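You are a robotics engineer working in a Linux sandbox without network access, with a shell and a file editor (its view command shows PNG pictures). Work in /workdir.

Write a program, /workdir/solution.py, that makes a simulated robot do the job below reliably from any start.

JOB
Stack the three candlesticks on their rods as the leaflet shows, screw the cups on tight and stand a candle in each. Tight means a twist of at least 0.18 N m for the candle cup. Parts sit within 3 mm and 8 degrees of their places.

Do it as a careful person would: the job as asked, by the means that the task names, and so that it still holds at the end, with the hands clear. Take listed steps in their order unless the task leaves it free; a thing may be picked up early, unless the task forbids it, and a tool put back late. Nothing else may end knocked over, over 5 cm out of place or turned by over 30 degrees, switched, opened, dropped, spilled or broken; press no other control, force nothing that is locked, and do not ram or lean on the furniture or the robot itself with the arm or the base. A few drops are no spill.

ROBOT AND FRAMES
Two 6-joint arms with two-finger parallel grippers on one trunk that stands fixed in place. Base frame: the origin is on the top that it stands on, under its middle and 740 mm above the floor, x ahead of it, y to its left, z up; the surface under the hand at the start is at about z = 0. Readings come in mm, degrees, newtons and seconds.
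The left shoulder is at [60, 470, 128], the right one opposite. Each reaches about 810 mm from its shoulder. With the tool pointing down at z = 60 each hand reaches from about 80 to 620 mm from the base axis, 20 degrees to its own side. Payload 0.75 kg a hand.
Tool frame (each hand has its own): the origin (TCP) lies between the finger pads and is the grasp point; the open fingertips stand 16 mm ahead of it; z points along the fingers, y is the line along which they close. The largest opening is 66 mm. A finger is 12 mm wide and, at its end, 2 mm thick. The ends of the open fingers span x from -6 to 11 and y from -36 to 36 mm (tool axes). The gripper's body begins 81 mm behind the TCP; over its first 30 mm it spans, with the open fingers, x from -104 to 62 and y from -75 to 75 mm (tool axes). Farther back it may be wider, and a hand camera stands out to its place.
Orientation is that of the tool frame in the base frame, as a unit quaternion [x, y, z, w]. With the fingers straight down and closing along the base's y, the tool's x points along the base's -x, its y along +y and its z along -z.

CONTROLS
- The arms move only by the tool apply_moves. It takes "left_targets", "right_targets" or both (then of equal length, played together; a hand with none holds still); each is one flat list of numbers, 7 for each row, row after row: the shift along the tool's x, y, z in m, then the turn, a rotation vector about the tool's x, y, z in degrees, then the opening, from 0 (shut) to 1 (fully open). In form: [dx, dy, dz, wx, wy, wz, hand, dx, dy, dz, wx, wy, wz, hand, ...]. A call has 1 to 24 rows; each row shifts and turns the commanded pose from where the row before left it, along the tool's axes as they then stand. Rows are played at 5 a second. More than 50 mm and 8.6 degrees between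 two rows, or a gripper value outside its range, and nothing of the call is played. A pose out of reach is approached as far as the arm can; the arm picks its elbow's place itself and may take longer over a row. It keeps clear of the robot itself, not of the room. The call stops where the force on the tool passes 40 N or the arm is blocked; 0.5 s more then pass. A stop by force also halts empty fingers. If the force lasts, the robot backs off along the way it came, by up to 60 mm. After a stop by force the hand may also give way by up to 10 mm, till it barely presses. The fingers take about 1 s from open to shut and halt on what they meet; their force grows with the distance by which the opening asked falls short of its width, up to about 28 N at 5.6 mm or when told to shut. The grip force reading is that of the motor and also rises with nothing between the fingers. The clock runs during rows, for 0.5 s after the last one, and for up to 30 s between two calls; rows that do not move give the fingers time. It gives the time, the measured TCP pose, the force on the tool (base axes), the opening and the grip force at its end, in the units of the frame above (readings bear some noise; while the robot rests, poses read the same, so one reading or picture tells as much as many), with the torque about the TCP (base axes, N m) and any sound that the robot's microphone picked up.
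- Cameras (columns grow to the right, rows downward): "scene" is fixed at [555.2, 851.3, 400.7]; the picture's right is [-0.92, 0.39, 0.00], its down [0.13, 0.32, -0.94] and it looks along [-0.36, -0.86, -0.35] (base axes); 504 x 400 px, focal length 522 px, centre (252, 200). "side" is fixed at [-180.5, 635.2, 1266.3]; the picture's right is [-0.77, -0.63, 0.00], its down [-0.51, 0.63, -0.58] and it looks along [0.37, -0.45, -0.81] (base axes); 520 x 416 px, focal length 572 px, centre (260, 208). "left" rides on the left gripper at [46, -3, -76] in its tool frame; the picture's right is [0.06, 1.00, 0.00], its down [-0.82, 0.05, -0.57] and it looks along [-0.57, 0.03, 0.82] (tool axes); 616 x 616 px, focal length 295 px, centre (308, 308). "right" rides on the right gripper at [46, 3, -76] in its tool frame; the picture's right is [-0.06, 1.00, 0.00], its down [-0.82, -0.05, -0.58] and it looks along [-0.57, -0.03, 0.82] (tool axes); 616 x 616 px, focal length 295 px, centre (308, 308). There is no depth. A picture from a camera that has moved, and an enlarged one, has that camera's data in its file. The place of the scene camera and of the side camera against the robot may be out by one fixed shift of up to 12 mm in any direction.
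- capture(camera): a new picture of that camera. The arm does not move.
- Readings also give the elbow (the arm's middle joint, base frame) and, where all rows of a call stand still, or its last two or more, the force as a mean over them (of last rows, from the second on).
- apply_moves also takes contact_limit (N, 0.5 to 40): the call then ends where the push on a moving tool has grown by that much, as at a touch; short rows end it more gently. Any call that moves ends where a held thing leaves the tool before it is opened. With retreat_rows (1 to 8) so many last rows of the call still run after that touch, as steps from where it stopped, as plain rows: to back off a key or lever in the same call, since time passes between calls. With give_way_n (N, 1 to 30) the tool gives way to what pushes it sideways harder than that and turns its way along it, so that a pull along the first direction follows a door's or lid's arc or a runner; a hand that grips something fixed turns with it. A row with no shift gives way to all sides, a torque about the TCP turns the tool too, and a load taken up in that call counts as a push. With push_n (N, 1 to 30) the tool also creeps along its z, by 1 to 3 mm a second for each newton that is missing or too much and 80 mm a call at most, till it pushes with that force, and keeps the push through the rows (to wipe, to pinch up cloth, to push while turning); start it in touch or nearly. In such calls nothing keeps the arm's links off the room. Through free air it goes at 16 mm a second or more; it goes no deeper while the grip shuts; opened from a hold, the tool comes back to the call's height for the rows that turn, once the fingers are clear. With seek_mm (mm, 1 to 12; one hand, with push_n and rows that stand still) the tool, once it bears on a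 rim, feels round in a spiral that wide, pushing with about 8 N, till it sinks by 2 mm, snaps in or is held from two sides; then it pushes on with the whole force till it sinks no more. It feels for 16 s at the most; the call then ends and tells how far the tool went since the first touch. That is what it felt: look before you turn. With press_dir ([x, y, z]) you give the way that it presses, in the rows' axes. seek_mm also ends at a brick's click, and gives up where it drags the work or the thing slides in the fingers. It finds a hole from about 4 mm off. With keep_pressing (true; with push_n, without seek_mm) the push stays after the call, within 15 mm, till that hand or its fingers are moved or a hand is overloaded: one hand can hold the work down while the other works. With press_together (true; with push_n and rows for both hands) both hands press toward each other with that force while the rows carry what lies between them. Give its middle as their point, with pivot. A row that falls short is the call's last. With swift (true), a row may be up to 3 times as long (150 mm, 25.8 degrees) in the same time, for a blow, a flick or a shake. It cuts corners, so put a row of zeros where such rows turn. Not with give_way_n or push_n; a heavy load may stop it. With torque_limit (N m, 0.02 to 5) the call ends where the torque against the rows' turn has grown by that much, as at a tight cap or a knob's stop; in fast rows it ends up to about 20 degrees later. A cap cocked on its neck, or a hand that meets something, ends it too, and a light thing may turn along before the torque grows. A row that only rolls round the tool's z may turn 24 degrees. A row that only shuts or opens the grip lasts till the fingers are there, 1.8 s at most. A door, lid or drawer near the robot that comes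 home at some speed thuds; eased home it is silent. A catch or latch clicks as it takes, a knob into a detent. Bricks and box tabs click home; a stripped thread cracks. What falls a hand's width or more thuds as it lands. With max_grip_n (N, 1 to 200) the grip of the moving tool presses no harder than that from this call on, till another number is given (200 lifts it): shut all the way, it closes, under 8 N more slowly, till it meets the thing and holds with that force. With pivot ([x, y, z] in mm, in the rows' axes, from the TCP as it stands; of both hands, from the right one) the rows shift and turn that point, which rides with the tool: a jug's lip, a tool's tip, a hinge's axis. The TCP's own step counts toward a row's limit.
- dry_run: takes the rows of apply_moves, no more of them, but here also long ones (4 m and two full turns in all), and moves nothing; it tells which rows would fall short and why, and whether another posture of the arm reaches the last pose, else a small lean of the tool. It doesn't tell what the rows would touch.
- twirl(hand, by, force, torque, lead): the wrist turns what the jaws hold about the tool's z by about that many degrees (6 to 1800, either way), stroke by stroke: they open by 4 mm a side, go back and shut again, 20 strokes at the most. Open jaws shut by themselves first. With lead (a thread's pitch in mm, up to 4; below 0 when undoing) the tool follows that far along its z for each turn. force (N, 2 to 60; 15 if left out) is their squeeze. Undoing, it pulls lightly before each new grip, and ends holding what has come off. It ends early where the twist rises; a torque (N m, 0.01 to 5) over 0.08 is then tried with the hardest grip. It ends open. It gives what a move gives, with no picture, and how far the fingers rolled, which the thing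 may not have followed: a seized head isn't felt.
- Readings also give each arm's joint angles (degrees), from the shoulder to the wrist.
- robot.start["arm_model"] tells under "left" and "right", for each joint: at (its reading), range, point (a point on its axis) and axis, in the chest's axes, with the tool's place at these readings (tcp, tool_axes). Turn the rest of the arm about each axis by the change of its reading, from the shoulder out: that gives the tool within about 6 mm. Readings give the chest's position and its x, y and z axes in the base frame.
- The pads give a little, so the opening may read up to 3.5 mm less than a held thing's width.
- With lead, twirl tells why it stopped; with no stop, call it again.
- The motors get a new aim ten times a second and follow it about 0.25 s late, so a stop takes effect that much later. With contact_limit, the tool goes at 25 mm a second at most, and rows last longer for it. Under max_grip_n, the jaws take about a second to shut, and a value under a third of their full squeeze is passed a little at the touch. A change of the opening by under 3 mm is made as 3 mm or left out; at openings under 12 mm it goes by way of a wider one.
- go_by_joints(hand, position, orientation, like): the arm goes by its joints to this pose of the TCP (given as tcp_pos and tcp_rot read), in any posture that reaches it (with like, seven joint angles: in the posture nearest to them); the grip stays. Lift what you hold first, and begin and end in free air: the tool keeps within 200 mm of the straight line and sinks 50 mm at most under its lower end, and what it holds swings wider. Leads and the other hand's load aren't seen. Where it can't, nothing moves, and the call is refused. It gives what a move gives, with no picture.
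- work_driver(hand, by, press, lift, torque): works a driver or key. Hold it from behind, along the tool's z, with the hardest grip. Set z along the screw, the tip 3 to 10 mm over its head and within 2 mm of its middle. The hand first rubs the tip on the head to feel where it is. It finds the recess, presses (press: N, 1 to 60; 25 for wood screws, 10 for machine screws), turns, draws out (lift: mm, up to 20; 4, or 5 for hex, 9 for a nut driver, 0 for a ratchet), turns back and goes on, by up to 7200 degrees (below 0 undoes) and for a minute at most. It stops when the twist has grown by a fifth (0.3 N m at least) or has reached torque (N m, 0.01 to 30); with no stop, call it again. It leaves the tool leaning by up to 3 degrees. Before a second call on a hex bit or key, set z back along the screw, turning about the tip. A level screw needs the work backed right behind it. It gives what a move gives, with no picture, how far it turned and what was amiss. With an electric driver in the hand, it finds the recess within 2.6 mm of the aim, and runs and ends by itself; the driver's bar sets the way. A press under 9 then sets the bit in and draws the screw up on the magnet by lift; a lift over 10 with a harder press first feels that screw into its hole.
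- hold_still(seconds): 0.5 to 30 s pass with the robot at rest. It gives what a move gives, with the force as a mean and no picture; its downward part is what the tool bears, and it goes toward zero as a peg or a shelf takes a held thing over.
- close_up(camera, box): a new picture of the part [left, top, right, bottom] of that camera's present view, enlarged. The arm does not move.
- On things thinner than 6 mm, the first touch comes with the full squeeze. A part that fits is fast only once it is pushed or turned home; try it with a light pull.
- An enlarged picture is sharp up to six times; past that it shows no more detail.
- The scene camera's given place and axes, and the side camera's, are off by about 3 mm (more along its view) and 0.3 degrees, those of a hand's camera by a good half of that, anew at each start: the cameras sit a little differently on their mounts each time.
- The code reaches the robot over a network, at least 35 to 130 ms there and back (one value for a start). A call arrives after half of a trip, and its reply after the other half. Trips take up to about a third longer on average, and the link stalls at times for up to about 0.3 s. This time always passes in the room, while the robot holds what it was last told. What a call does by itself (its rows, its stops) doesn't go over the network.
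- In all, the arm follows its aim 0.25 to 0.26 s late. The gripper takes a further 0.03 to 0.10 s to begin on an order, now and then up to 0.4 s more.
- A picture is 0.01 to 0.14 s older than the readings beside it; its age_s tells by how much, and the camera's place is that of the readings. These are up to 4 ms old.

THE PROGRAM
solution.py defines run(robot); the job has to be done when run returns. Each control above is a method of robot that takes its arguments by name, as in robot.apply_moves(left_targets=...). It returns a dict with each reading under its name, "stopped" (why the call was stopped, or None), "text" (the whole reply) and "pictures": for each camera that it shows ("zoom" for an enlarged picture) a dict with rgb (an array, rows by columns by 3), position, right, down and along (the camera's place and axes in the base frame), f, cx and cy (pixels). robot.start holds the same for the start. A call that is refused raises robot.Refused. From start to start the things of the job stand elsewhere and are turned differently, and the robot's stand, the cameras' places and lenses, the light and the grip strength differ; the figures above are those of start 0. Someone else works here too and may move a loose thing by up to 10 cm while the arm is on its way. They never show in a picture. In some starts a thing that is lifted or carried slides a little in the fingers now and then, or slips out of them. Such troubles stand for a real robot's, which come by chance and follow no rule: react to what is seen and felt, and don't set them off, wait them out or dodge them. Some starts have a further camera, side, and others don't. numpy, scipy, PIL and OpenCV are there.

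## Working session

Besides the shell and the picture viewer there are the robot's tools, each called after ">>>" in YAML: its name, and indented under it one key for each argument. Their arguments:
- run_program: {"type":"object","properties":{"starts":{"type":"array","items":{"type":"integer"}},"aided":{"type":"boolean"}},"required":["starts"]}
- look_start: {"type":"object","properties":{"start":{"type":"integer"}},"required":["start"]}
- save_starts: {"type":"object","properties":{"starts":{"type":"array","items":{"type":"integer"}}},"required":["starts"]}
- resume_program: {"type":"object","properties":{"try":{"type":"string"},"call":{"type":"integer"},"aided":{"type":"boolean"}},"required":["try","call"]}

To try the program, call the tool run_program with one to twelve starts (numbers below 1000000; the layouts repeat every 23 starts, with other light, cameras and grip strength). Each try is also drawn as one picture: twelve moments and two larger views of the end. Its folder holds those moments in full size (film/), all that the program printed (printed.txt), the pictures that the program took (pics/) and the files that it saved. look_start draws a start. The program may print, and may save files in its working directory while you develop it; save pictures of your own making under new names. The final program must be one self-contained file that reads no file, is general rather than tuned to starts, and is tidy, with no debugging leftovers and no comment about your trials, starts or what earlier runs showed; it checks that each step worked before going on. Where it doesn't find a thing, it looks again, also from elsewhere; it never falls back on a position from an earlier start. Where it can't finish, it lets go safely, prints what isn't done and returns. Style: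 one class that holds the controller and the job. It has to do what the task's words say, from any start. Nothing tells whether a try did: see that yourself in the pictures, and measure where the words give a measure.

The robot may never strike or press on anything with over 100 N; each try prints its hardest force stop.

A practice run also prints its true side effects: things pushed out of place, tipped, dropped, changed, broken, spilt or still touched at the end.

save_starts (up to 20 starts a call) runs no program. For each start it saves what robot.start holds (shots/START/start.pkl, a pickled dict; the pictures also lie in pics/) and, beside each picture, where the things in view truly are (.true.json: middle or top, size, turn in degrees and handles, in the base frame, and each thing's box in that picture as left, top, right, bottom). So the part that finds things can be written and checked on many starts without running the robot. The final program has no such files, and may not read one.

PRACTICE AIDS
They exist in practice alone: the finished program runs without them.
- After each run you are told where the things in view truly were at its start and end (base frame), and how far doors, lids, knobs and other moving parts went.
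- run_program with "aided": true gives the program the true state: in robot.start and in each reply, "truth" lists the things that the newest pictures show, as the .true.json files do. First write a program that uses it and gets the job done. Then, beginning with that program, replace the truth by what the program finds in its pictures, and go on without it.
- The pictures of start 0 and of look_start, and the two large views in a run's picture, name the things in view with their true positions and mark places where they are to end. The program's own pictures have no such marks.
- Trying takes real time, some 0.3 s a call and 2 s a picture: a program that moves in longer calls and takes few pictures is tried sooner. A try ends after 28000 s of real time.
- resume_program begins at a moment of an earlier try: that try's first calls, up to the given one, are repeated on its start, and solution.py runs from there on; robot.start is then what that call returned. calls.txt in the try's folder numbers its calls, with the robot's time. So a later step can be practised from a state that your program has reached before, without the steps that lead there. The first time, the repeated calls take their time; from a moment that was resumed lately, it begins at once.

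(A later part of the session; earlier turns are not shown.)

>>> run_program:
  starts: [310,311,312,313,314,315,316,317,318,319]

```text
start 310: the program ran to its end; ended at 1670 s after 1159 calls; force stops 0; side effects: none; picture: runs/051_start310/film.png
truly, at the start (base frame, mm): candlestick plank middle [238.0, -87.0, 97.0], turned -42.0 degrees; bell foot middle [286.0, -290.0, 21.0], turned 80.0 degrees; large bead middle [492.0, -375.0, 25.0], turned -69.0 degrees; turned disc middle [196.0, -373.0, 15.0], turned 95.0 degrees; drip plate middle [432.0, -226.0, 14.0], turned 71.0 degrees; dinner candle middle [437.0, -457.0, 52.0], turned 36.0 degrees; bell foot middle [255.0, 98.0, 21.0], turned 108.0 degrees; turned spool middle [409.0, -358.0, 26.0], turned 177.0 degrees; large bead middle [493.0, 349.0, 25.0], turned -56.0 degrees; turned disc middle [161.0, 233.0, 12.0], turned -123.0 degrees; small bead middle [372.0, 354.0, 20.0], turned 124.0 degrees; drip plate middle [482.0, 210.0, 14.0], turned 82.0 degrees; dinner candle middle [158.0, -303.0, 43.0], turned -62.0 degrees; bell foot middle [155.0, 108.0, 18.0], turned -84.0 degrees; large bead middle [250.0, 370.0, 25.0], turned -79.0 degrees; turned disc middle [185.0, 361.0, 15.0], turned -112.0 degrees
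truly, at the end (base frame, mm): candlestick plank middle [263.0, -89.0, 97.0], turned -48.0 degrees; bell foot middle [330.0, -162.0, 53.0], turned 89.0 degrees; large bead middle [331.0, -163.0, 81.0], turned 70.0 degrees; turned disc middle [330.0, -163.0, 103.0], turned 27.0 degrees; drip plate middle [330.0, -162.0, 114.0], turned 68.0 degrees; dinner candle middle [330.0, -163.0, 180.0], turned 96.0 degrees; bell foot middle [263.0, -89.0, 53.0], turned 116.0 degrees; turned spool middle [263.0, -89.0, 82.0], turned -156.0 degrees; large bead middle [263.0, -89.0, 115.0], turned -57.0 degrees; turned disc middle [262.0, -89.0, 137.0], turned -76.0 degrees; small bead middle [263.0, -89.0, 153.0], turned 77.0 degrees; drip plate middle [196.0, -16.0, 114.0], turned -93.0 degrees; dinner candle middle [195.0, -16.0, 180.0], turned -32.0 degrees; bell foot middle [196.0, -15.0, 53.0], turned -62.0 degrees; large bead middle [196.0, -16.0, 81.0], turned 175.0 degrees; turned disc middle [195.0, -16.0, 103.0], turned 39.0 degrees

start 311: the program ran to its end; ended at 1715 s after 1154 calls; force stops 0; side effects: none; picture: runs/051_start311/film.png
truly, at the start (base frame, mm): candlestick plank middle [275.0, -34.0, 96.0], turned -1.0 degrees; bell foot middle [211.0, -513.0, 21.0], turned -58.0 degrees; large bead middle [505.0, -337.0, 25.0], turned 19.0 degrees; turned disc middle [175.0, -257.0, 15.0], turned 81.0 degrees; drip plate middle [184.0, -154.0, 14.0], turned 42.0 degrees; dinner candle middle [458.0, -433.0, 52.0], turned -137.0 degrees; bell foot middle [359.0, 137.0, 21.0], turned 37.0 degrees; turned spool middle [340.0, -383.0, 26.0], turned 44.0 degrees; large bead middle [227.0, 78.0, 25.0], turned -115.0 degrees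; turned disc middle [466.0, 339.0, 15.0], turned 41.0 degrees; small bead middle [486.0, 40.0, 20.0], turned 170.0 degrees; drip plate middle [332.0, 397.0, 12.0], turned 21.0 degrees; dinner candle middle [248.0, -340.0, 52.0], turned -27.0 degrees; bell foot middle [235.0, 391.0, 20.0], turned -163.0 degrees; large bead middle [156.0, 360.0, 25.0], turned -144.0 degrees; turned disc middle [427.0, 230.0, 15.0], turned 151.0 degrees
truly, at the end (base frame, mm): candlestick plank middle [273.0, -36.0, 96.0], turned -3.0 degrees; bell foot middle [372.0, -42.0, 53.0], turned 24.0 degrees; large bead middle [373.0, -41.0, 81.0], turned -163.0 degrees; turned disc middle [372.0, -41.0, 103.0], turned 135.0 degrees; drip plate middle [372.0, -41.0, 114.0], turned 96.0 degrees; dinner candle middle [372.0, -41.0, 180.0], turned -52.0 degrees; bell foot middle [272.0, -36.0, 52.0], turned -27.0 degrees; turned spool middle [272.0, -36.0, 81.0], turned -143.0 degrees; large bead middle [272.0, -36.0, 114.0], turned -110.0 degrees; turned disc middle [273.0, -36.0, 136.0], turned -5.0 degrees; drip plate middle [173.0, -30.0, 112.0], turned -85.0 degrees; dinner candle middle [271.0, -36.0, 234.0], turned 26.0 degrees; bell foot middle [173.0, -31.0, 51.0], turned -159.0 degrees; large bead middle [172.0, -30.0, 79.0], turned -132.0 degrees; turned disc middle [173.0, -30.0, 101.0], turned 88.0 degrees; drip plate middle [272.0, -36.0, 168.0], turned -82.0 degrees
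Setback: a foot was not seen where it had been.

start 312: the program ran to its end; ended at 1670 s after 1123 calls; force stops 0; side effects: none; picture: runs/051_start312/film.png
truly, at the start (base frame, mm): candlestick plank middle [315.0, -65.0, 97.0], turned -90.0 degrees; bell foot middle [207.0, -36.0, 21.0], turned -52.0 degrees; large bead middle [499.0, -335.0, 25.0], turned 49.0 degrees; turned disc middle [306.0, -365.0, 15.0], turned -157.0 degrees; drip plate middle [439.0, -464.0, 14.0], turned -14.0 degrees; dinner candle middle [278.0, -487.0, 52.0], turned 169.0 degrees; bell foot middle [487.0, 112.0, 21.0], turned 179.0 degrees; turned spool middle [215.0, -220.0, 26.0], turned -24.0 degrees; large bead middle [519.0, 254.0, 25.0], turned 52.0 degrees; turned disc middle [332.0, 221.0, 15.0], turned -98.0 degrees; small bead middle [243.0, 414.0, 13.0], turned 89.0 degrees; drip plate middle [188.0, 384.0, 14.0], turned -112.0 degrees; dinner candle middle [195.0, -569.0, 11.0], turned 0.0 degrees; bell foot middle [172.0, 94.0, 21.0], turned -89.0 degrees; large bead middle [411.0, -14.0, 25.0], turned 61.0 degrees; turned disc middle [238.0, 209.0, 15.0], turned 32.0 degrees
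truly, at the end (base frame, mm): candlestick plank middle [314.0, -66.0, 97.0], turned -90.0 degrees; bell foot middle [314.0, -165.0, 53.0], turned -163.0 degrees; large bead middle [314.0, -66.0, 115.0], turned 33.0 degrees; turned disc middle [313.0, -166.0, 103.0], turned -65.0 degrees; drip plate middle [314.0, -166.0, 114.0], turned 60.0 degrees; dinner candle middle [315.0, 35.0, 180.0], turned 138.0 degrees; bell foot middle [314.0, -66.0, 53.0], turned 128.0 degrees; turned spool middle [315.0, -65.0, 82.0], turned 104.0 degrees; large bead middle [315.0, 34.0, 81.0], turned 74.0 degrees; turned disc middle [314.0, -66.0, 137.0], turned -102.0 degrees; small bead middle [314.0, -66.0, 153.0], turned 63.0 degrees; drip plate middle [314.0, -65.0, 169.0], turned 66.0 degrees; dinner candle middle [314.0, -66.0, 235.0], turned -64.0 degrees; bell foot middle [315.0, 34.0, 53.0], turned -44.0 degrees; large bead middle [314.0, -166.0, 81.0], turned -26.0 degrees; turned disc middle [315.0, 34.0, 103.0], turned 9.0 degrees

start 313: the program ran to its end; ended at 4147 s after 2664 calls; force stops 0; side effects: none; picture: runs/051_start313/film.png
truly, at the start (base frame, mm): candlestick plank middle [315.0, -15.0, 97.0], turned -90.0 degrees; bell foot middle [321.0, -212.0, 21.0], turned -81.0 degrees; large bead middle [177.0, -35.0, 25.0], turned 31.0 degrees; turned disc middle [166.0, -311.0, 14.0], turned -75.0 degrees; drip plate middle [433.0, -74.0, 14.0], turned 117.0 degrees; dinner candle middle [469.0, -270.0, 52.0], turned 141.0 degrees; bell foot middle [223.0, 61.0, 21.0], turned 177.0 degrees; turned spool middle [465.0, -419.0, 26.0], turned -119.0 degrees; large bead middle [341.0, 422.0, 25.0], turned -142.0 degrees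; turned disc middle [504.0, 268.0, 15.0], turned -31.0 degrees; small bead middle [221.0, 390.0, 20.0], turned -4.0 degrees; drip plate middle [321.0, 197.0, 14.0], turned 5.0 degrees; dinner candle middle [226.0, -520.0, 11.0], turned 0.0 degrees; bell foot middle [370.0, 331.0, 21.0], turned -93.0 degrees; large bead middle [252.0, 556.0, 16.0], turned 75.0 degrees; turned disc middle [155.0, 310.0, 11.0], turned -114.0 degrees
truly, at the end (base frame, mm): candlestick plank middle [312.0, -30.0, 97.0], turned -92.0 degrees; bell foot middle [308.0, -130.0, 53.0], turned -104.0 degrees; large bead middle [308.0, -129.0, 81.0], turned -14.0 degrees; turned disc middle [308.0, -130.0, 103.0], turned 136.0 degrees; drip plate middle [311.0, -123.0, 129.0], turned 69.0 degrees; dinner candle middle [469.0, -270.0, 52.0], turned 141.0 degrees; bell foot middle [312.0, -30.0, 53.0], turned 147.0 degrees; turned spool middle [312.0, -30.0, 82.0], turned -82.0 degrees; large bead middle [312.0, -30.0, 115.0], turned -162.0 degrees; turned disc middle [315.0, 71.0, 103.0], turned -52.0 degrees; small bead middle [311.0, -30.0, 154.0], turned 40.0 degrees; drip plate middle [312.0, -30.0, 169.0], turned -25.0 degrees; dinner candle middle [226.0, -520.0, 11.0], turned 0.0 degrees; bell foot middle [316.0, 70.0, 53.0], turned -105.0 degrees; large bead middle [316.0, 70.0, 81.0], turned 72.0 degrees; turned disc middle [312.0, -30.0, 137.0], turned 30.0 degrees
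Setback: a large bead was not seen where it had been.
Setback: a plate did not come to sit in its place.
Setback: no loose plate was found.
Setback: no loose plate was found.
Setback: no loose plate was found.
Setback: no loose plate was found.
Setback: no loose plate was found.
Setback: no loose plate was found.
Setback: no loose plate was found.
Setback: no loose plate was found.
Setback: no loose plate was found.
Setback: no loose plate was found.
Setback: no loose plate was found.
Setback: no loose plate was found.
Setback: no loose plate was found.
Setback: no loose plate was found.
Setback: no loose plate was found.
Setback: no loose plate was found.
Setback: no loose plate was found.
Setback: no loose plate was found.
Setback: no loose plate was found.
Setback: no loose plate was found.
Setback: no loose plate was found.
Setback: no loose plate was found.
Setback: no loose plate was found.
Setback: no loose plate was found.
Setback: no loose plate was found.
Not done: 1 of 3 in the step 'plate'.
Not done: 3 of 3 in the step 'cup'.
Not done: 3 of 3 in the step 'candle'.

start 314: the program ran to its end; ended at 2854 s after 1862 calls; force stops 0; side effects: none; picture: runs/051_start314/film.png
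truly, at the start (base frame, mm): candlestick plank middle [318.0, 7.0, 97.0], turned -173.0 degrees; bell foot middle [483.0, -145.0, 21.0], turned 71.0 degrees; large bead middle [198.0, -385.0, 25.0], turned 1.0 degrees; turned disc middle [190.0, -242.0, 15.0], turned 79.0 degrees; drip plate middle [455.0, -379.0, 14.0], turned 160.0 degrees; dinner candle middle [493.0, -227.0, 52.0], turned 132.0 degrees; bell foot middle [324.0, 246.0, 21.0], turned -7.0 degrees; turned spool middle [270.0, -151.0, 26.0], turned -100.0 degrees; large bead middle [397.0, 416.0, 25.0], turned 125.0 degrees; turned disc middle [185.0, 132.0, 15.0], turned 31.0 degrees; small bead middle [184.0, 449.0, 11.0], turned 172.0 degrees; drip plate middle [496.0, 324.0, 14.0], turned -45.0 degrees; dinner candle middle [116.0, -150.0, 11.0], turned -89.0 degrees; bell foot middle [312.0, 399.0, 21.0], turned -169.0 degrees; large bead middle [491.0, 236.0, 25.0], turned 65.0 degrees; turned disc middle [160.0, 228.0, 12.0], turned -82.0 degrees
truly, at the end (base frame, mm): candlestick plank middle [299.0, 37.0, 97.0], turned -164.0 degrees; bell foot middle [202.0, 10.0, 53.0], turned -148.0 degrees; large bead middle [203.0, 10.0, 81.0], turned -128.0 degrees; turned disc middle [203.0, 10.0, 103.0], turned 91.0 degrees; drip plate middle [203.0, 10.0, 114.0], turned -166.0 degrees; dinner candle middle [203.0, 9.0, 180.0], turned -145.0 degrees; bell foot middle [299.0, 37.0, 53.0], turned 4.0 degrees; turned spool middle [299.0, 38.0, 82.0], turned -62.0 degrees; large bead middle [395.0, 64.0, 81.0], turned 87.0 degrees; turned disc middle [298.0, 37.0, 137.0], turned 68.0 degrees; small bead middle [299.0, 37.0, 153.0], turned -36.0 degrees; drip plate middle [299.0, 37.0, 169.0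], turned -69.0 degrees; dinner candle middle [243.0, -136.0, 20.0], turned -85.0 degrees; bell foot middle [394.0, 64.0, 53.0], turned -138.0 degrees; large bead middle [298.0, 37.0, 115.0], turned 67.0 degrees; turned disc middle [395.0, 65.0, 103.0], turned -52.0 degrees
Setback: a foot was not seen where it had been.
Setback: there is no way to come at a candle.
Setback: there is no way to come at a candle.
Setback: a candle is out of reach.
Setback: a candle is out of reach.
Setback: a candle is out of reach.
Setback: a candle is out of reach.
Setback: a candle is out of reach.
Setback: a candle is out of reach.
Setback: a candle is out of reach.
Setback: a candle is out of reach.
Setback: there is no way to come at a candle.
Setback: a candle is out of reach.
Setback: a candle is out of reach.
Setback: a candle is out of reach.
Setback: a candle is out of reach.
Setback: a candle is out of reach.
Setback: a candle is out of reach.
Setback: a candle is out of reach.
Setback: a candle is out of reach.
Setback: a candle is out of reach.
Setback: a candle is out of reach.
Not done: 1 of 3 in the step 'candle'.

start 315: the program ran to its end; ended at 1501 s after 1047 calls; force stops 0; side effects: none; picture: runs/051_start315/film.png
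truly, at the start (base frame, mm): candlestick plank middle [315.0, -65.0, 97.0], turned -90.0 degrees; bell foot middle [489.0, -379.0, 21.0], turned -120.0 degrees; large bead middle [234.0, -308.0, 25.0], turned -141.0 degrees; turned disc middle [187.0, -104.0, 15.0], turned 128.0 degrees; drip plate middle [430.0, -269.0, 14.0], turned 81.0 degrees; dinner candle middle [172.0, -217.0, 52.0], turned -166.0 degrees; bell foot middle [408.0, -92.0, 21.0], turned 16.0 degrees; turned spool middle [224.0, -398.0, 26.0], turned -165.0 degrees; large bead middle [153.0, 208.0, 17.0], turned -76.0 degrees; turned disc middle [482.0, 228.0, 15.0], turned 178.0 degrees; small bead middle [395.0, 382.0, 20.0], turned -82.0 degrees; drip plate middle [231.0, 256.0, 14.0], turned 114.0 degrees; dinner candle middle [327.0, -292.0, 52.0], turned 101.0 degrees; bell foot middle [228.0, 402.0, 17.0], turned 44.0 degrees; large bead middle [203.0, 135.0, 25.0], turned -121.0 degrees; turned disc middle [465.0, 365.0, 15.0], turned -179.0 degrees
truly, at the end (base frame, mm): candlestick plank middle [316.0, -66.0, 97.0], turned -90.0 degrees; bell foot middle [316.0, -66.0, 53.0], turned -163.0 degrees; large bead middle [316.0, -65.0, 115.0], turned -150.0 degrees; turned disc middle [315.0, -166.0, 103.0], turned 58.0 degrees; drip plate middle [315.0, -166.0, 114.0], turned 13.0 degrees; dinner candle middle [316.0, 34.0, 180.0], turned 163.0 degrees; bell foot middle [315.0, -165.0, 53.0], turned 45.0 degrees; turned spool middle [316.0, -65.0, 82.0], turned -45.0 degrees; large bead middle [316.0, 34.0, 81.0], turned -7.0 degrees; turned disc middle [316.0, -66.0, 137.0], turned 162.0 degrees; small bead middle [316.0, -66.0, 153.0], turned -152.0 degrees; drip plate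 middle [316.0, -66.0, 169.0], turned 81.0 degrees; dinner candle middle [315.0, -165.0, 180.0], turned 124.0 degrees; bell foot middle [317.0, 34.0, 53.0], turned -137.0 degrees; large bead middle [315.0, -166.0, 81.0], turned -172.0 degrees; turned disc middle [316.0, 34.0, 103.0], turned 142.0 degrees
Setback: a foot was not seen where it had been.

start 316: the program ran to its end; ended at 1599 s after 1172 calls; force stops 0; side effects: none; picture: runs/051_start316/film.png
truly, at the start (base frame, mm): candlestick plank middle [315.0, -65.0, 97.0], turned -90.0 degrees; bell foot middle [156.0, -362.0, 18.0], turned -91.0 degrees; large bead middle [466.0, -111.0, 25.0], turned 163.0 degrees; turned disc middle [263.0, -396.0, 15.0], turned -179.0 degrees; drip plate middle [438.0, -250.0, 14.0], turned 171.0 degrees; dinner candle middle [435.0, -363.0, 52.0], turned 81.0 degrees; bell foot middle [191.0, -43.0, 21.0], turned -149.0 degrees; turned spool middle [420.0, -487.0, 26.0], turned 153.0 degrees; large bead middle [400.0, 182.0, 25.0], turned -25.0 degrees; turned disc middle [402.0, 109.0, 15.0], turned -95.0 degrees; small bead middle [245.0, 194.0, 20.0], turned -178.0 degrees; drip plate middle [162.0, 187.0, 12.0], turned 96.0 degrees; dinner candle middle [477.0, -437.0, 52.0], turned 75.0 degrees; bell foot middle [173.0, -179.0, 21.0], turned 158.0 degrees; large bead middle [228.0, 134.0, 25.0], turned 75.0 degrees; turned disc middle [527.0, 207.0, 13.0], turned 10.0 degrees
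truly, at the end (base frame, mm): candlestick plank middle [314.0, -66.0, 97.0], turned -89.0 degrees; bell foot middle [315.0, -166.0, 53.0], turned 111.0 degrees; large bead middle [315.0, -165.0, 81.0], turned 59.0 degrees; turned disc middle [315.0, -166.0, 103.0], turned -37.0 degrees; drip plate middle [315.0, -165.0, 114.0], turned -167.0 degrees; dinner candle middle [313.0, 34.0, 180.0], turned 110.0 degrees; bell foot middle [314.0, -66.0, 53.0], turned 171.0 degrees; turned spool middle [314.0, -65.0, 82.0], turned 83.0 degrees; large bead middle [313.0, -66.0, 115.0], turned 6.0 degrees; turned disc middle [314.0, -65.0, 137.0], turned -35.0 degrees; small bead middle [313.0, -66.0, 153.0], turned -73.0 degrees; drip plate middle [313.0, -65.0, 169.0], turned 180.0 degrees; dinner candle middle [315.0, -166.0, 180.0], turned 105.0 degrees; bell foot middle [313.0, 34.0, 53.0], turned 123.0 degrees; large bead middle [314.0, 34.0, 81.0], turned 112.0 degrees; turned disc middle [313.0, 34.0, 103.0], turned -69.0 degrees
Setback: a large bead was not seen where it had been.
Setback: there is no way to set a cup down.

start 317: the program ran to its end; ended at 1669 s after 1167 calls; force stops 0; side effects: none; picture: runs/051_start317/film.png
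truly, at the start (base frame, mm): candlestick plank middle [312.0, -70.0, 97.0], turned -90.0 degrees; bell foot middle [340.0, -387.0, 21.0], turned 163.0 degrees; large bead middle [438.0, -246.0, 25.0], turned 15.0 degrees; turned disc middle [481.0, -318.0, 15.0], turned 92.0 degrees; drip plate middle [429.0, -485.0, 14.0], turned 122.0 degrees; dinner candle middle [203.0, -503.0, 52.0], turned -179.0 degrees; bell foot middle [432.0, -37.0, 21.0], turned -9.0 degrees; turned spool middle [454.0, -378.0, 26.0], turned -102.0 degrees; large bead middle [281.0, 292.0, 25.0], turned -170.0 degrees; turned disc middle [340.0, 166.0, 15.0], turned -98.0 degrees; small bead middle [403.0, 66.0, 20.0], turned 21.0 degrees; drip plate middle [219.0, 389.0, 12.0], turned 110.0 degrees; dinner candle middle [110.0, -227.0, 11.0], turned -90.0 degrees; bell foot middle [181.0, 96.0, 21.0], turned 172.0 degrees; large bead middle [429.0, 262.0, 25.0], turned 12.0 degrees; turned disc middle [515.0, 197.0, 15.0], turned 118.0 degrees
truly, at the end (base frame, mm): candlestick plank middle [311.0, -72.0, 97.0], turned -90.0 degrees; bell foot middle [310.0, -171.0, 53.0], turned -54.0 degrees; large bead middle [310.0, -172.0, 81.0], turned 74.0 degrees; turned disc middle [310.0, -171.0, 103.0], turned 101.0 degrees; drip plate middle [310.0, -172.0, 114.0], turned -161.0 degrees; dinner candle middle [311.0, 28.0, 180.0], turned 143.0 degrees; bell foot middle [311.0, -72.0, 53.0], turned 52.0 degrees; turned spool middle [311.0, -72.0, 82.0], turned -118.0 degrees; large bead middle [311.0, 28.0, 81.0], turned 173.0 degrees; turned disc middle [311.0, 28.0, 103.0], turned -88.0 degrees; small bead middle [311.0, -72.0, 153.0], turned 102.0 degrees; drip plate middle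 [310.0, -72.0, 169.0], turned -87.0 degrees; dinner candle middle [311.0, -72.0, 235.0], turned -123.0 degrees; bell foot middle [311.0, 28.0, 53.0], turned -135.0 degrees; large bead middle [311.0, -72.0, 115.0], turned -22.0 degrees; turned disc middle [311.0, -72.0, 137.0], turned 119.0 degrees
Setback: a disc did not come to sit in its place.
Setback: a candle was not seen where it had been.

start 318: the program ran to its end; ended at 1535 s after 1072 calls; force stops 0; side effects: none; picture: runs/051_start318/film.png
truly, at the start (base frame, mm): candlestick plank middle [314.0, -68.0, 97.0], turned -90.0 degrees; bell foot middle [205.0, -381.0, 21.0], turned -30.0 degrees; large bead middle [426.0, -114.0, 25.0], turned -77.0 degrees; turned disc middle [200.0, -169.0, 15.0], turned -49.0 degrees; drip plate middle [475.0, -25.0, 14.0], turned -129.0 degrees; dinner candle middle [255.0, -489.0, 52.0], turned -30.0 degrees; bell foot middle [347.0, 124.0, 21.0], turned 7.0 degrees; turned spool middle [391.0, -505.0, 26.0], turned -36.0 degrees; large bead middle [462.0, 243.0, 25.0], turned 176.0 degrees; turned disc middle [306.0, 219.0, 15.0], turned 81.0 degrees; small bead middle [364.0, 400.0, 11.0], turned -45.0 degrees; drip plate middle [214.0, 141.0, 14.0], turned -167.0 degrees; dinner candle middle [389.0, -314.0, 52.0], turned 168.0 degrees; bell foot middle [236.0, 363.0, 21.0], turned 137.0 degrees; large bead middle [224.0, 290.0, 25.0], turned -1.0 degrees; turned disc middle [487.0, 346.0, 15.0], turned 79.0 degrees
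truly, at the end (base frame, mm): candlestick plank middle [318.0, -63.0, 97.0], turned -89.0 degrees; bell foot middle [320.0, -163.0, 53.0], turned 119.0 degrees; large bead middle [320.0, -164.0, 81.0], turned -57.0 degrees; turned disc middle [320.0, -164.0, 103.0], turned -55.0 degrees; drip plate middle [320.0, -164.0, 114.0], turned -119.0 degrees; dinner candle middle [319.0, -163.0, 180.0], turned 120.0 degrees; bell foot middle [318.0, -64.0, 53.0], turned 38.0 degrees; turned spool middle [318.0, -63.0, 82.0], turned 82.0 degrees; large bead middle [318.0, -64.0, 115.0], turned 138.0 degrees; turned disc middle [318.0, -64.0, 137.0], turned 36.0 degrees; small bead middle [318.0, -64.0, 153.0], turned -36.0 degrees; drip plate middle [317.0, 36.0, 114.0], turned -145.0 degrees; dinner candle middle [317.0, 37.0, 180.0], turned 99.0 degrees; bell foot middle [317.0, 37.0, 53.0], turned 157.0 degrees; large bead middle [317.0, 36.0, 81.0], turned -54.0 degrees; turned disc middle [317.0, 37.0, 103.0], turned 54.0 degrees
Setback: a disc was not seen where it had been.

start 319: the program ran to its end; ended at 1996 s after 1310 calls; force stops 0; side effects: none; picture: runs/051_start319/film.png
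truly, at the start (base frame, mm): candlestick plank middle [315.0, -15.0, 97.0], turned -90.0 degrees; bell foot middle [209.0, -138.0, 21.0], turned 39.0 degrees; large bead middle [458.0, -350.0, 25.0], turned -21.0 degrees; turned disc middle [205.0, -301.0, 15.0], turned -157.0 degrees; drip plate middle [298.0, -326.0, 14.0], turned -64.0 degrees; dinner candle middle [121.0, -359.0, 11.0], turned -107.0 degrees; bell foot middle [297.0, 442.0, 19.0], turned -158.0 degrees; turned spool middle [492.0, -56.0, 26.0], turned -13.0 degrees; large bead middle [333.0, 170.0, 25.0], turned 173.0 degrees; turned disc middle [514.0, 297.0, 15.0], turned -110.0 degrees; small bead middle [203.0, 382.0, 20.0], turned 16.0 degrees; drip plate middle [460.0, 210.0, 14.0], turned -177.0 degrees; dinner candle middle [291.0, -221.0, 52.0], turned 108.0 degrees; bell foot middle [177.0, 198.0, 21.0], turned 99.0 degrees; large bead middle [126.0, 11.0, 18.0], turned 108.0 degrees; turned disc middle [223.0, 303.0, 15.0], turned -96.0 degrees
truly, at the end (base frame, mm): candlestick plank middle [312.0, -25.0, 97.0], turned -88.0 degrees; bell foot middle [315.0, -125.0, 53.0], turned 54.0 degrees; large bead middle [313.0, -25.0, 115.0], turned 17.0 degrees; turned disc middle [315.0, -125.0, 103.0], turned -179.0 degrees; drip plate middle [316.0, -125.0, 114.0], turned -86.0 degrees; dinner candle middle [312.0, -25.0, 235.0], turned -32.0 degrees; bell foot middle [312.0, -25.0, 53.0], turned 93.0 degrees; turned spool middle [313.0, -26.0, 82.0], turned -5.0 degrees; large bead middle [309.0, 75.0, 81.0], turned -152.0 degrees; turned disc middle [313.0, -25.0, 137.0], turned -139.0 degrees; small bead middle [313.0, -25.0, 153.0], turned 113.0 degrees; drip plate middle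 [309.0, 75.0, 114.0], turned 143.0 degrees; dinner candle middle [315.0, -125.0, 180.0], turned 115.0 degrees; bell foot middle [309.0, 75.0, 53.0], turned 130.0 degrees; large bead middle [316.0, -125.0, 81.0], turned -133.0 degrees; turned disc middle [309.0, 75.0, 103.0], turned -159.0 degrees
```

```bash
cd /workdir; ls runs/051_start313 runs/051_start313/film; ls runs/051_start313/pics | wc -l; head -5 runs/051_start313/calls.txt | cut -c1-300; sed -n 1,430p src/60_handle.py
```

```text
runs/051_start313:
calls.txt
film
film.png
pics
printed.txt
solution.py

runs/051_start313/film:
00_0s.png
01_85s.png
02_183s.png
03_379s.png
04_716s.png
05_982s.png
06_1494s.png
07_2047s.png
08_2654s.png
09_3100s.png
10_3621s.png
11_4147s.png
2740
1 0.8 s go_by_joints
2 3.8 s apply_moves
3 4.6 s go_by_joints
4 8.0 s apply_moves
5 11.2 s apply_moves

    # ---- Picking up and setting down -----------------------------------------------------

    def holds(self, hand, kind):
        return -8 < self.finger_gap(hand) - 2 * RADIUS[kind] < 4

    def close_in(self, hand, position, rotation, heights, tolerance=0.0, leeway=0):
        """Comes down toward a pose in free air, each step correcting what the last left over.

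        From the third step on it ends as soon as the tool is in line within the tolerance.
        If the robot keeps the hand off its base, the aim is shifted by up to the leeway.
        """
        arm, out = self.arms[hand], self.way_out(hand, position, rotation)
        for number, height in enumerate(heights):
            stopped = self.line(hand, position + out * height, rotation)
            miss = self.tool(hand)[0] - position - out * height
            astray = np.linalg.norm(miss) > (9 if number == len(heights) - 1 else 18)
            if stopped or astray or self.state[hand + "_force"][2] > TOUCH:
                self.recover(hand)
                shift = unit(self.off_base(hand, position)) * 3
                if stopped == "out of reach" and leeway > 0 and shift.any():
                    return self.close_in(hand, position + shift, rotation, heights, 0, leeway - 3)
                raise RuntimeError(f"the {hand} hand met something")
            if number >= 2 and np.hypot(miss[0], miss[1]) < tolerance:
                break
            if np.linalg.norm(miss) > 0.4:
                arm.trim = arm.trim - np.clip(0.75 * miss, -3, 3)

    def withdraw(self, hand, rise):
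        """Lifts the hand straight off what is between its fingers."""
        arm = self.arms[hand]
        position, rotation = self.pose(hand, arm.aim)
        position = np.append((position - arm.trim)[:2], self.tool(hand)[0][2])
        if self.line(hand, position + self.way_out(hand, position, rotation) * rise, rotation):
            self.recover(hand)

    def look_again(self, hand, part):
        """Measures a loose part anew; it is forgotten if it is gone."""
        fit = self.sight_part(hand, part)
        if not fit:
            self.forget(part)
            self.lose(part.kind, part.centre, "was not seen where it had been")
        if part.kind in BEADS and fit.score < 0.45 and np.linalg.norm(fit.centre - part.centre) < 5:
            fit.axis = part.axis
        if part.kind in REVERSIBLE and fit.axis[2] < 0.3 and fit.axis @ part.axis < 0:
            fit.axis = -fit.axis
        self.note(part, fit)

    def reach_for(self, hand, part, load, offset=0.0):
        """Brings the open fingers round a loose part, or that far off it; gives the tool's pose."""
        for _ in range(3):
            centre, axis = part.centre, part.axis
            ways = self.ways(hand, load, centre + offset, axis, HOVER, self.obstacles(part), 0.5)
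            way = self.choose(ways, f"come at a {part.kind}")
            self.arms[hand].gap = self.opening(part.kind)
            self.travel(hand, way.above)
            self.look_again(hand, part)
            if np.linalg.norm(part.centre - centre) < 7 and angle_between(part.axis, axis) < 8:
                pose = self.carrying(load, part.centre + offset, part.axis, way.rotation)
                self.close_in(hand, *pose, (24, 8, 0), leeway=6)
                return pose
        raise RuntimeError(f"a {part.kind} looked different from each side")

    def slide_out(self, part, cost):
        """Draws a part that is wedged in beside the mat into the open, by its top or its foot.

        Tells whether it did: it does not if that is no easier than a proper hold of that cost.
        """
        prisms = self.obstacles(part)
        if self.floor(part.centre) or self.resting_height(part.kind, part.axis) < MAT_TOP + 1:
            return False
        offsets = [UP * 3 - part.axis * (38 + 6 * i) if part.kind == "candle" else UP * (4 + 3 * i)
                   for i in range(3)]
        holds = [(price + 2 * i, i, *key) for i, offset in enumerate(offsets) for key, price in
                 self.costs(part.kind, part.centre + offset, part.axis, HOVER, prisms).items()]
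        if not holds or min(holds)[0] > cost - 12:
            return False
        _, i, hand, tilt = min(holds)
        position, rotation = self.reach_for(hand, part, self.hold(part.kind, tilt), offsets[i])
        paths = ring(24)[:, None] * np.linspace(10, 50, 5)[:, None]
        room = distances(part.centre * [1, 1, 0] + paths, np.vstack([prisms, self.mat])).min(-1)
        shift = paths[room.sum(1).argmax(), -1]
        self.set_gap(hand, 2 * RADIUS[part.kind] - 4)
        self.line(hand, position + shift, rotation, 0.1)
        self.set_gap(hand, self.opening(part.kind))
        self.withdraw(hand, HOVER)
        part.centre = part.centre + shift
        self.look_again(hand, part)
        return True

    def pick(self, hand, part, tilt):
        """Takes a loose part up."""
        load, kind = self.hold(part.kind, tilt), part.kind
        self.reach_for(hand, part, load)
        self.set_gap(hand, 0)
        if not self.holds(hand, kind):
            self.set_gap(hand, self.opening(kind))
            self.withdraw(hand, HOVER)
            self.look_again(hand, part)
            raise RuntimeError(f"the fingers missed a {kind}")
        position, rotation = self.tool(hand)
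        load.centre = (part.centre - position) @ rotation * [1, 0, 1]
        self.arms[hand].load = load
        self.forget(part)
        self.withdraw(hand, HOVER)
        self.measure_load(hand)

    def measure_load(self, hand):
        """Looks at how the load sits in the fingers."""
        load = self.arms[hand].load
        position, rotation = self.tool(hand)
        centre, axis = position + rotation @ load.centre, rotation @ load.axis
        axes = [rotation @ turn(1, np.radians(lean)) @ load.axis for lean in range(-24, 25, 6)]
        fit = self.inspect(hand, load.kind, centre, axes, 7, scales=(0.96, 1, 1.04))
        if fit:
            load.centre = (fit.centre - fit.view.tcp) @ fit.view.tool
            load.axis = fit.axis @ fit.view.tool * np.sign(fit.axis @ axis)
        self.check_load(hand)

    def let_go(self, hand):
        arm = self.arms[hand]
        self.set_gap(hand, self.opening(arm.load.kind))
        arm.load = None

    def set_down(self, hand, centre, axis):
        """Puts the load down on a free spot."""
        load = self.arms[hand].load
        way = self.choose(self.ways(hand, load, centre, axis, HOVER / 2, self.obstacles(), 0.5),
                          f"set a {load.kind} down")
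        self.travel(hand, way.above)
        self.measure_load(hand)
        position, rotation = self.carrying(load, centre, axis, way.rotation)
        self.close_in(hand, position, rotation, (12, 5))
        self.line(hand, position - UP * 1.5, rotation, 0.15)
        self.let_go(hand)
        part = self.adopt(Record(kind=load.kind, centre=centre, axis=axis))
        self.withdraw(hand, HOVER)
        self.look_again(hand, part)

    def put_aside(self, hand):
        """Frees a hand by setting its load down on a free spot, upright if it can."""
        load, prisms = self.arms[hand].load, self.obstacles()
        spots, options = self.free_spots(Record(kind=load.kind, axis=ring(1)[0]), prisms), []
        for axis, spot in product([UP, *ring(8)], spots):
            centre = spot + UP * self.resting_height(load.kind, axis)
            options += [(way.cost + 15 * (1 - axis[2]), centre, axis)
                        for way in self.ways(hand, load, centre, axis, HOVER / 2, prisms)[:1]]
        if options:
            return self.set_down(hand, *min(options, key=itemgetter(0))[1:])
        self.let_go(hand)
        self.lose(load.kind, self.tool(hand)[0], "could not be set down")

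    # ---- Bringing the rods within reach --------------------------------------------------

    def shortfall(self, tips):
        """By how much in all the hands, pointing straight down, fall short of the rods' tips."""
        lacks = []
        for hand, side in SIDE.items():
            offsets = tips + UP * (TOOL + 55) - SHOULDER[hand]
            waist = self.solve(hand, tips + UP * 20, facing_down(0))[0][:, 0] * -side
            beyond = (waist - np.radians(max(np.abs(WAIST[hand])) - 1.5)) * np.hypot(*offsets.T[:2])
            lacks.append(np.maximum(np.linalg.norm(offsets, axis=1) - 597, beyond))
        return np.maximum(np.min(lacks, 0), 0).sum()

    def plan_drag(self, origin):
        """The rod to draw the plank by, the shift, and where the rods' tips will then be."""
        tips, options = np.array([rod.tip for rod in self.rods]), []
        for number, way, length in product(range(3), ring(24), range(5, 66, 5)):
            moved = tips + way * length
            if number != 1:
                trail = tips[number] + (tips[1] - tips[number]) * 2.4
                along = unit((trail - moved[number]) * [1, 1, 0])
                spacing = abs(np.arange(3) - number)[:, None] * ROD_SPACING
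                moved[:, :2] = (moved[number] + along * spacing)[:, :2]
            if (np.linalg.norm(moved[1] - origin[1]) > 42
                    or angle_between(moved[2] - moved[0], origin[2] - origin[0]) > 18):
                continue
            plank = self.plank_under(moved)
            crowding = sum(max(6 + RADIUS[p.kind] - distances(p.centre * [1, 1, 0], plank)[0], 0)
                           for p in self.parts)
            cost = 2 * self.shortfall(moved) + 0.2 * np.linalg.norm(moved - tips) + 0.7 * crowding
            options.append((cost, self.rods[number], way * length, moved))
        return min(options, key=itemgetter(0), default=(0, None, None, tips))[1:]

    def draw_plank(self):
        """Slides the plank a little, by a bare rod, if a cup could not be screwed on there."""
        origin = np.array([rod.tip for rod in self.rods])
        for _ in range(3):
            lack = self.shortfall(np.array([rod.tip for rod in self.rods]))
            if lack < 3:
                return
            rod, shift, tips = self.plan_drag(origin)
            if self.shortfall(tips) > lack - 2:
                return
            options = [(way, grip) for hand, tilt in product(SIDE, (0, 10, 20, 30))
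                       for grip in [self.hold("rod", tilt)]
                       for way in self.ways(hand, grip, rod.tip, UP, 85, self.obstacles(rod))]
            if not options:
                return
            way, grip = min(options, key=lambda option: option[0].cost
                            - 2 * abs(option[0].rotation[:, 1] @ unit(shift)))
            hand = way.hand
            self.arms[hand].gap = self.opening("rod")
            self.travel(hand, way.above)
            self.find_top(hand, rod)
            position, rotation = self.carrying(grip, rod.tip, UP, way.rotation)
            self.close_in(hand, position, rotation, (40, 15, 0))
            self.set_gap(hand, 0)
            self.rods_known = False
            for share in (0.5, 1, 1):
                self.line(hand, position + shift * share + UP * 2, rotation, 0.1)
                miss = (self.tool(hand)[0] - position - shift * share) * [1, 1, 0]
                self.arms[hand].trim = self.arms[hand].trim - np.clip(0.7 * miss, -6, 6)
            self.relax(hand, 1)
            self.set_gap(hand, self.opening("rod"))
            self.withdraw(hand, 85)
            for each, tip in zip(self.rods, tips):
                self.move_rod(each, tip)
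            self.find_rods()

    # ---- Putting parts on the rods -------------------------------------------------------

    def shows(self, hand, points):
        """Which points, given in tool axes, the camera sees past the load and the fingers."""
        arm, load = self.arms[hand], self.arms[hand].load
        sight = arm.eye + (points[:, None] - arm.eye) * np.linspace(0.1, 1, 40)[:, None]
        along = (sight - load.centre) @ load.axis
        aside = np.linalg.norm(cross(sight - load.centre, load.axis), axis=-1)
        margin = RADIUS["cup"] - 2 if load.kind == "candle" else 6
        behind = (abs(along) < HALF[load.kind] + 1) & (aside < RADIUS[load.kind] + margin)
        balls = self.finger_balls(2 * RADIUS[load.kind])
        apart = np.linalg.norm(sight[:, :, None] - balls[:, :3], axis=-1) - balls[:, 3]
        seen = (points - arm.eye) @ arm.gaze.T
        in_view = abs(seen[:, :2]).max(1) < 0.85 * seen[:, 2]
        return in_view & ~behind.any(1) & (apart.min((1, 2)) > 7)

    def peek(self, hand, rod, like):
        """A posture near the way onto a rod from which the camera sees the rod's top."""
        load = self.arms[hand].load
        entry = self.seat(load.kind, rod)[1]
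        position, rotation = self.carrying(load, entry, UP, like)
        offsets = np.array(list(product(range(-60, 41, 10), range(-50, 51, 10), range(12, 61, 8))))
        offsets = offsets @ frame(UP, -rotation[:, 0] + rotation[:, 2]).T
        q, usable = self.solve(hand, position + offsets, rotation)
        points = (entry - UP * HALF[load.kind] - position - offsets) @ rotation
        sight = unit((points - self.arms[hand].eye) @ rotation.T)
        cost = np.linalg.norm(offsets, axis=1) + 50 * np.hypot(*sight.T[:2]) / -sight[:, 2]
        options = np.nonzero(usable & self.shows(hand, points))[0]
        if not len(options):
            return self.solve(hand, position + UP * 14, rotation)[0]
        options = options[np.argsort(cost[options])][:60]
        free = self.clearance(hand, q[options], 2 * RADIUS[load.kind], self.obstacles(), load)[0]
        return q[options[np.argmin(cost[options] + 10 * np.maximum(11 - free, 0))]]

    def load_centre(self, hand):
        position, rotation = self.tool(hand)
        return position + rotation @ self.arms[hand].load.centre

    def lower(self, hand, start, depth, rotation):
        """Lowers the load from a centre, with a light push if it sticks; gives how far it sank."""
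        origin, asked, sunk = start - rotation @ self.arms[hand].load.centre, 0.0, 0.0
        while sunk < depth - 1.5:
            further = min(asked + (7 if sunk < 5 else 22), sunk + 22, depth + min(asked - sunk, 9))
            if further < asked + 1:
                break
            asked = further
            if self.line(hand, origin - UP * asked, rotation, 0.17):
                self.recover(hand)
                return 0.0
            sunk = start[2] - self.load_centre(hand)[2]
        if asked > sunk + 4:
            self.relax(hand)
        return start[2] - self.load_centre(hand)[2]

    def line_up(self, hand, rod):
        """Brings the load just over a rod or its cup; gives its entry point and the tool axes."""
        load = self.arms[hand].load
        for _ in range(3):
            ways = self.fitting_ways(hand, load, rod, 0.7)
            way = self.choose(ways, f"bring a {load.kind} to its rod")
            self.travel(hand, self.peek(hand, rod, way.rotation))
            self.measure_load(hand)
            expected, top = rod.tip, self.find_top(hand, rod)
            if top is None:
                self.rods_known = False
                raise RuntimeError("a rod was not seen where it had been")
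            if np.linalg.norm(rod.tip - expected) < 5:
                break
        entry = top + UP * HALF[load.kind]
        position, rotation = self.carrying(load, entry, UP, way.rotation)
        tolerance = 0.4 if load.kind in ("cup", "candle") else 0.7
        self.close_in(hand, position, rotation, (12, 8, 5, 4, 3, 2.5, 2), tolerance)
        return entry, rotation

    def put_on(self, hand, rod):
        """Threads the load onto a rod, or stands it in the rod's cup, and checks that it sits."""
        load = self.arms[hand].load
        rest = self.seat(load.kind, rod)[0][2]
        for _ in range(4):
            entry, rotation = self.line_up(hand, rod)
            depth = entry[2] - max(rest + 0.5, self.lowest_release(load, rod))
            sunk = self.lower(hand, entry, depth, rotation)
            if sunk > min(depth - 3, 9):
                break
            self.withdraw(hand, 15 + max(sunk, 0))
        else:
            raise RuntimeError(f"a {load.kind} would not go on")
        self.let_go(hand)
        self.withdraw(hand, max(sunk + 22, HOVER))
        self.check_seat(hand, load.kind, rod)

    def sits(self, kind, rod, hand=None):
        """Looks whether a part sits in its place, from elsewhere if need be, and counts it."""
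        height = self.seat(kind, rod)[0][2]
        rod.stack.append(Record(kind=kind, height=height, loose=False))
        try:
            for way in [None] * bool(hand) + self.top_views(rod, 40):
                if way:
                    hand = way.hand
                    self.travel(hand, way.q)
                    self.find_top(hand, rod)  # The plank may have shifted.
                rest = self.on_axis(rod, height)
                fit = self.inspect(hand, kind, rest, cone(UP, 6, 6), 6, colour=0.05)
                scale = [1, 1, 0.5 if kind == "cup" else 0.8]
                if fit and np.linalg.norm((fit.centre - rest) * scale) < 4.5:
                    return True
        except RuntimeError as setback:
            print(f"Setback: {setback}.")
        rod.stack.pop()
        return False

    def check_seat(self, hand, kind, rod):
        if not self.sits(kind, rod, hand):
            self.rods_known = False
            self.lose(kind, rod.tip, "did not come to sit in its place")

    # ---- Screwing the cups on ------------------------------------------------------------

    def start_thread(self, hand, rod):
        """Presses the cup lightly onto its rod and turns it, until it is seen to have gone on."""
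        load = self.arms[hand].load
        for _ in range(5):
            entry, rotation = self.line_up(hand, rod)
            pressed = entry - UP * (THREAD_LEAD_IN + 1)
            self.line(hand, pressed - rotation @ load.centre, rotation, 0.17)
            self.relax(hand, PRESS)
            angle = self.joints(hand)[5]
            self.twist(hand, HIGH[hand][5], 0.3, torque_limit=SNUG)
            self.measure_load(hand)
            centre = self.load_centre(hand)
            self.relax(hand)
            if centre[2] < entry[2] - THREAD_LEAD_IN / 2:
                self.let_go(hand)
                return centre
            self.twist(hand, max(angle - 1, LOW[hand][5]), 0.5)  # Frees it, had it just caught.
            self.withdraw(hand, 20)
            self.sync(hand)
        raise RuntimeError("a cup would not go on")

    def regrip(self, hand, rod, angle, pad):
        """Turns the open hand back and takes the cup anew; gives where the cup is."""
        self.twist(hand, angle, 0.95)
        fit = self.sight_last(hand, rod)
        if not fit:
            self.withdraw(hand, HOVER)
            fit = self.sight_last(hand, rod)
        if not fit:
            rod.stack.pop()
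            self.rods_known = False
            self.lose("cup", rod.tip, "came off its rod")
        self.move_rod(rod, fit.centre)
        rod.stack[-1].height = fit.centre[2]
        grip = self.hold("cup", 0)
        grip.centre[0] = pad
        position, rotation = self.carrying(grip, fit.centre, UP, self.tool(hand)[1])
        self.close_in(hand, position, rotation, (1, 0.5, 0, 0, 0), 0.6)
        self.set_gap(hand, 0)
        return fit.centre

    def stroke(self, hand, by, speed, torque, drift):
        """Turns the cup on and lets go of it; tells whether the twist grew to that torque.

        Meanwhile the hand presses down and against the plank's drift, to keep the plank in place.
        """
        self.relax(hand, PRESS, -np.clip(drift, -6, 6) * [1, 1, 0])
        goal = min(self.arms[hand].aim[5] + np.radians(by), HIGH[hand][5])
        stopped = self.twist(hand, goal, speed, torque_limit=torque)
        if stopped and torque > SNUG:
            self.twist(hand, self.arms[hand].aim[5] + np.radians(6), speed, torque_limit=1.0)
        self.relax(hand)
        self.set_gap(hand, self.opening("cup"))
        if stopped:
            self.recover(hand)
        return "torque" in (stopped or "")

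    def tighten(self, hand, rod):
        """Runs a cup that is on its rod down to the plate, slowly at the end, and tightens it."""
        start, torques = self.on_axis(rod, rod.stack[-1].start), list(TIGHT)
        for _ in range(14):
            drift = self.regrip(hand, rod, LOW[hand][5] + 0.05, 0) - start
            if not self.stroke(hand, 360, 0.4 if drift[2] > -1.8 else 0.22, SNUG, drift):
                continue
            drift = self.regrip(hand, rod, -0.5, PAD_X) - start
            if drift[2] > -2.5:
                self.set_gap(hand, self.opening("cup"))
                continue
            if self.stroke(hand, 45, 0.12, torques[0], drift):
                break
            torques = torques[1:] or torques
        else:
            print("Not done: a cup did not come tight.")
        self.withdraw(hand, HOVER)
        rod.stack.pop()
        self.rods_known = False  # The twists may have shifted the plank.
        self.check_seat(hand, "cup", rod)

    def screw_on(self, hand, rod):
        height = self.start_thread(hand, rod)[2]
        rod.stack.append(Record(kind="cup", height=height, start=height, loose=True))
        self.tighten(hand, rod)

    def screw_on_again(self, rod):
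        """Comes back to a cup that is on its rod but not yet tight."""
        grip, centre = self.hold("cup", 0), self.on_axis(rod, rod.stack[-1].height)
        ways = [way for hand in SIDE
                for way in self.ways(hand, grip, centre, UP, 25, self.obstacles(rod), 0.7)]
        way = self.choose(sorted(ways, key=lambda way: way.cost), "come at a cup on its rod")
        self.arms[way.hand].gap = self.opening("cup")
        self.travel(way.hand, way.above)
        self.tighten(way.hand, rod)
```

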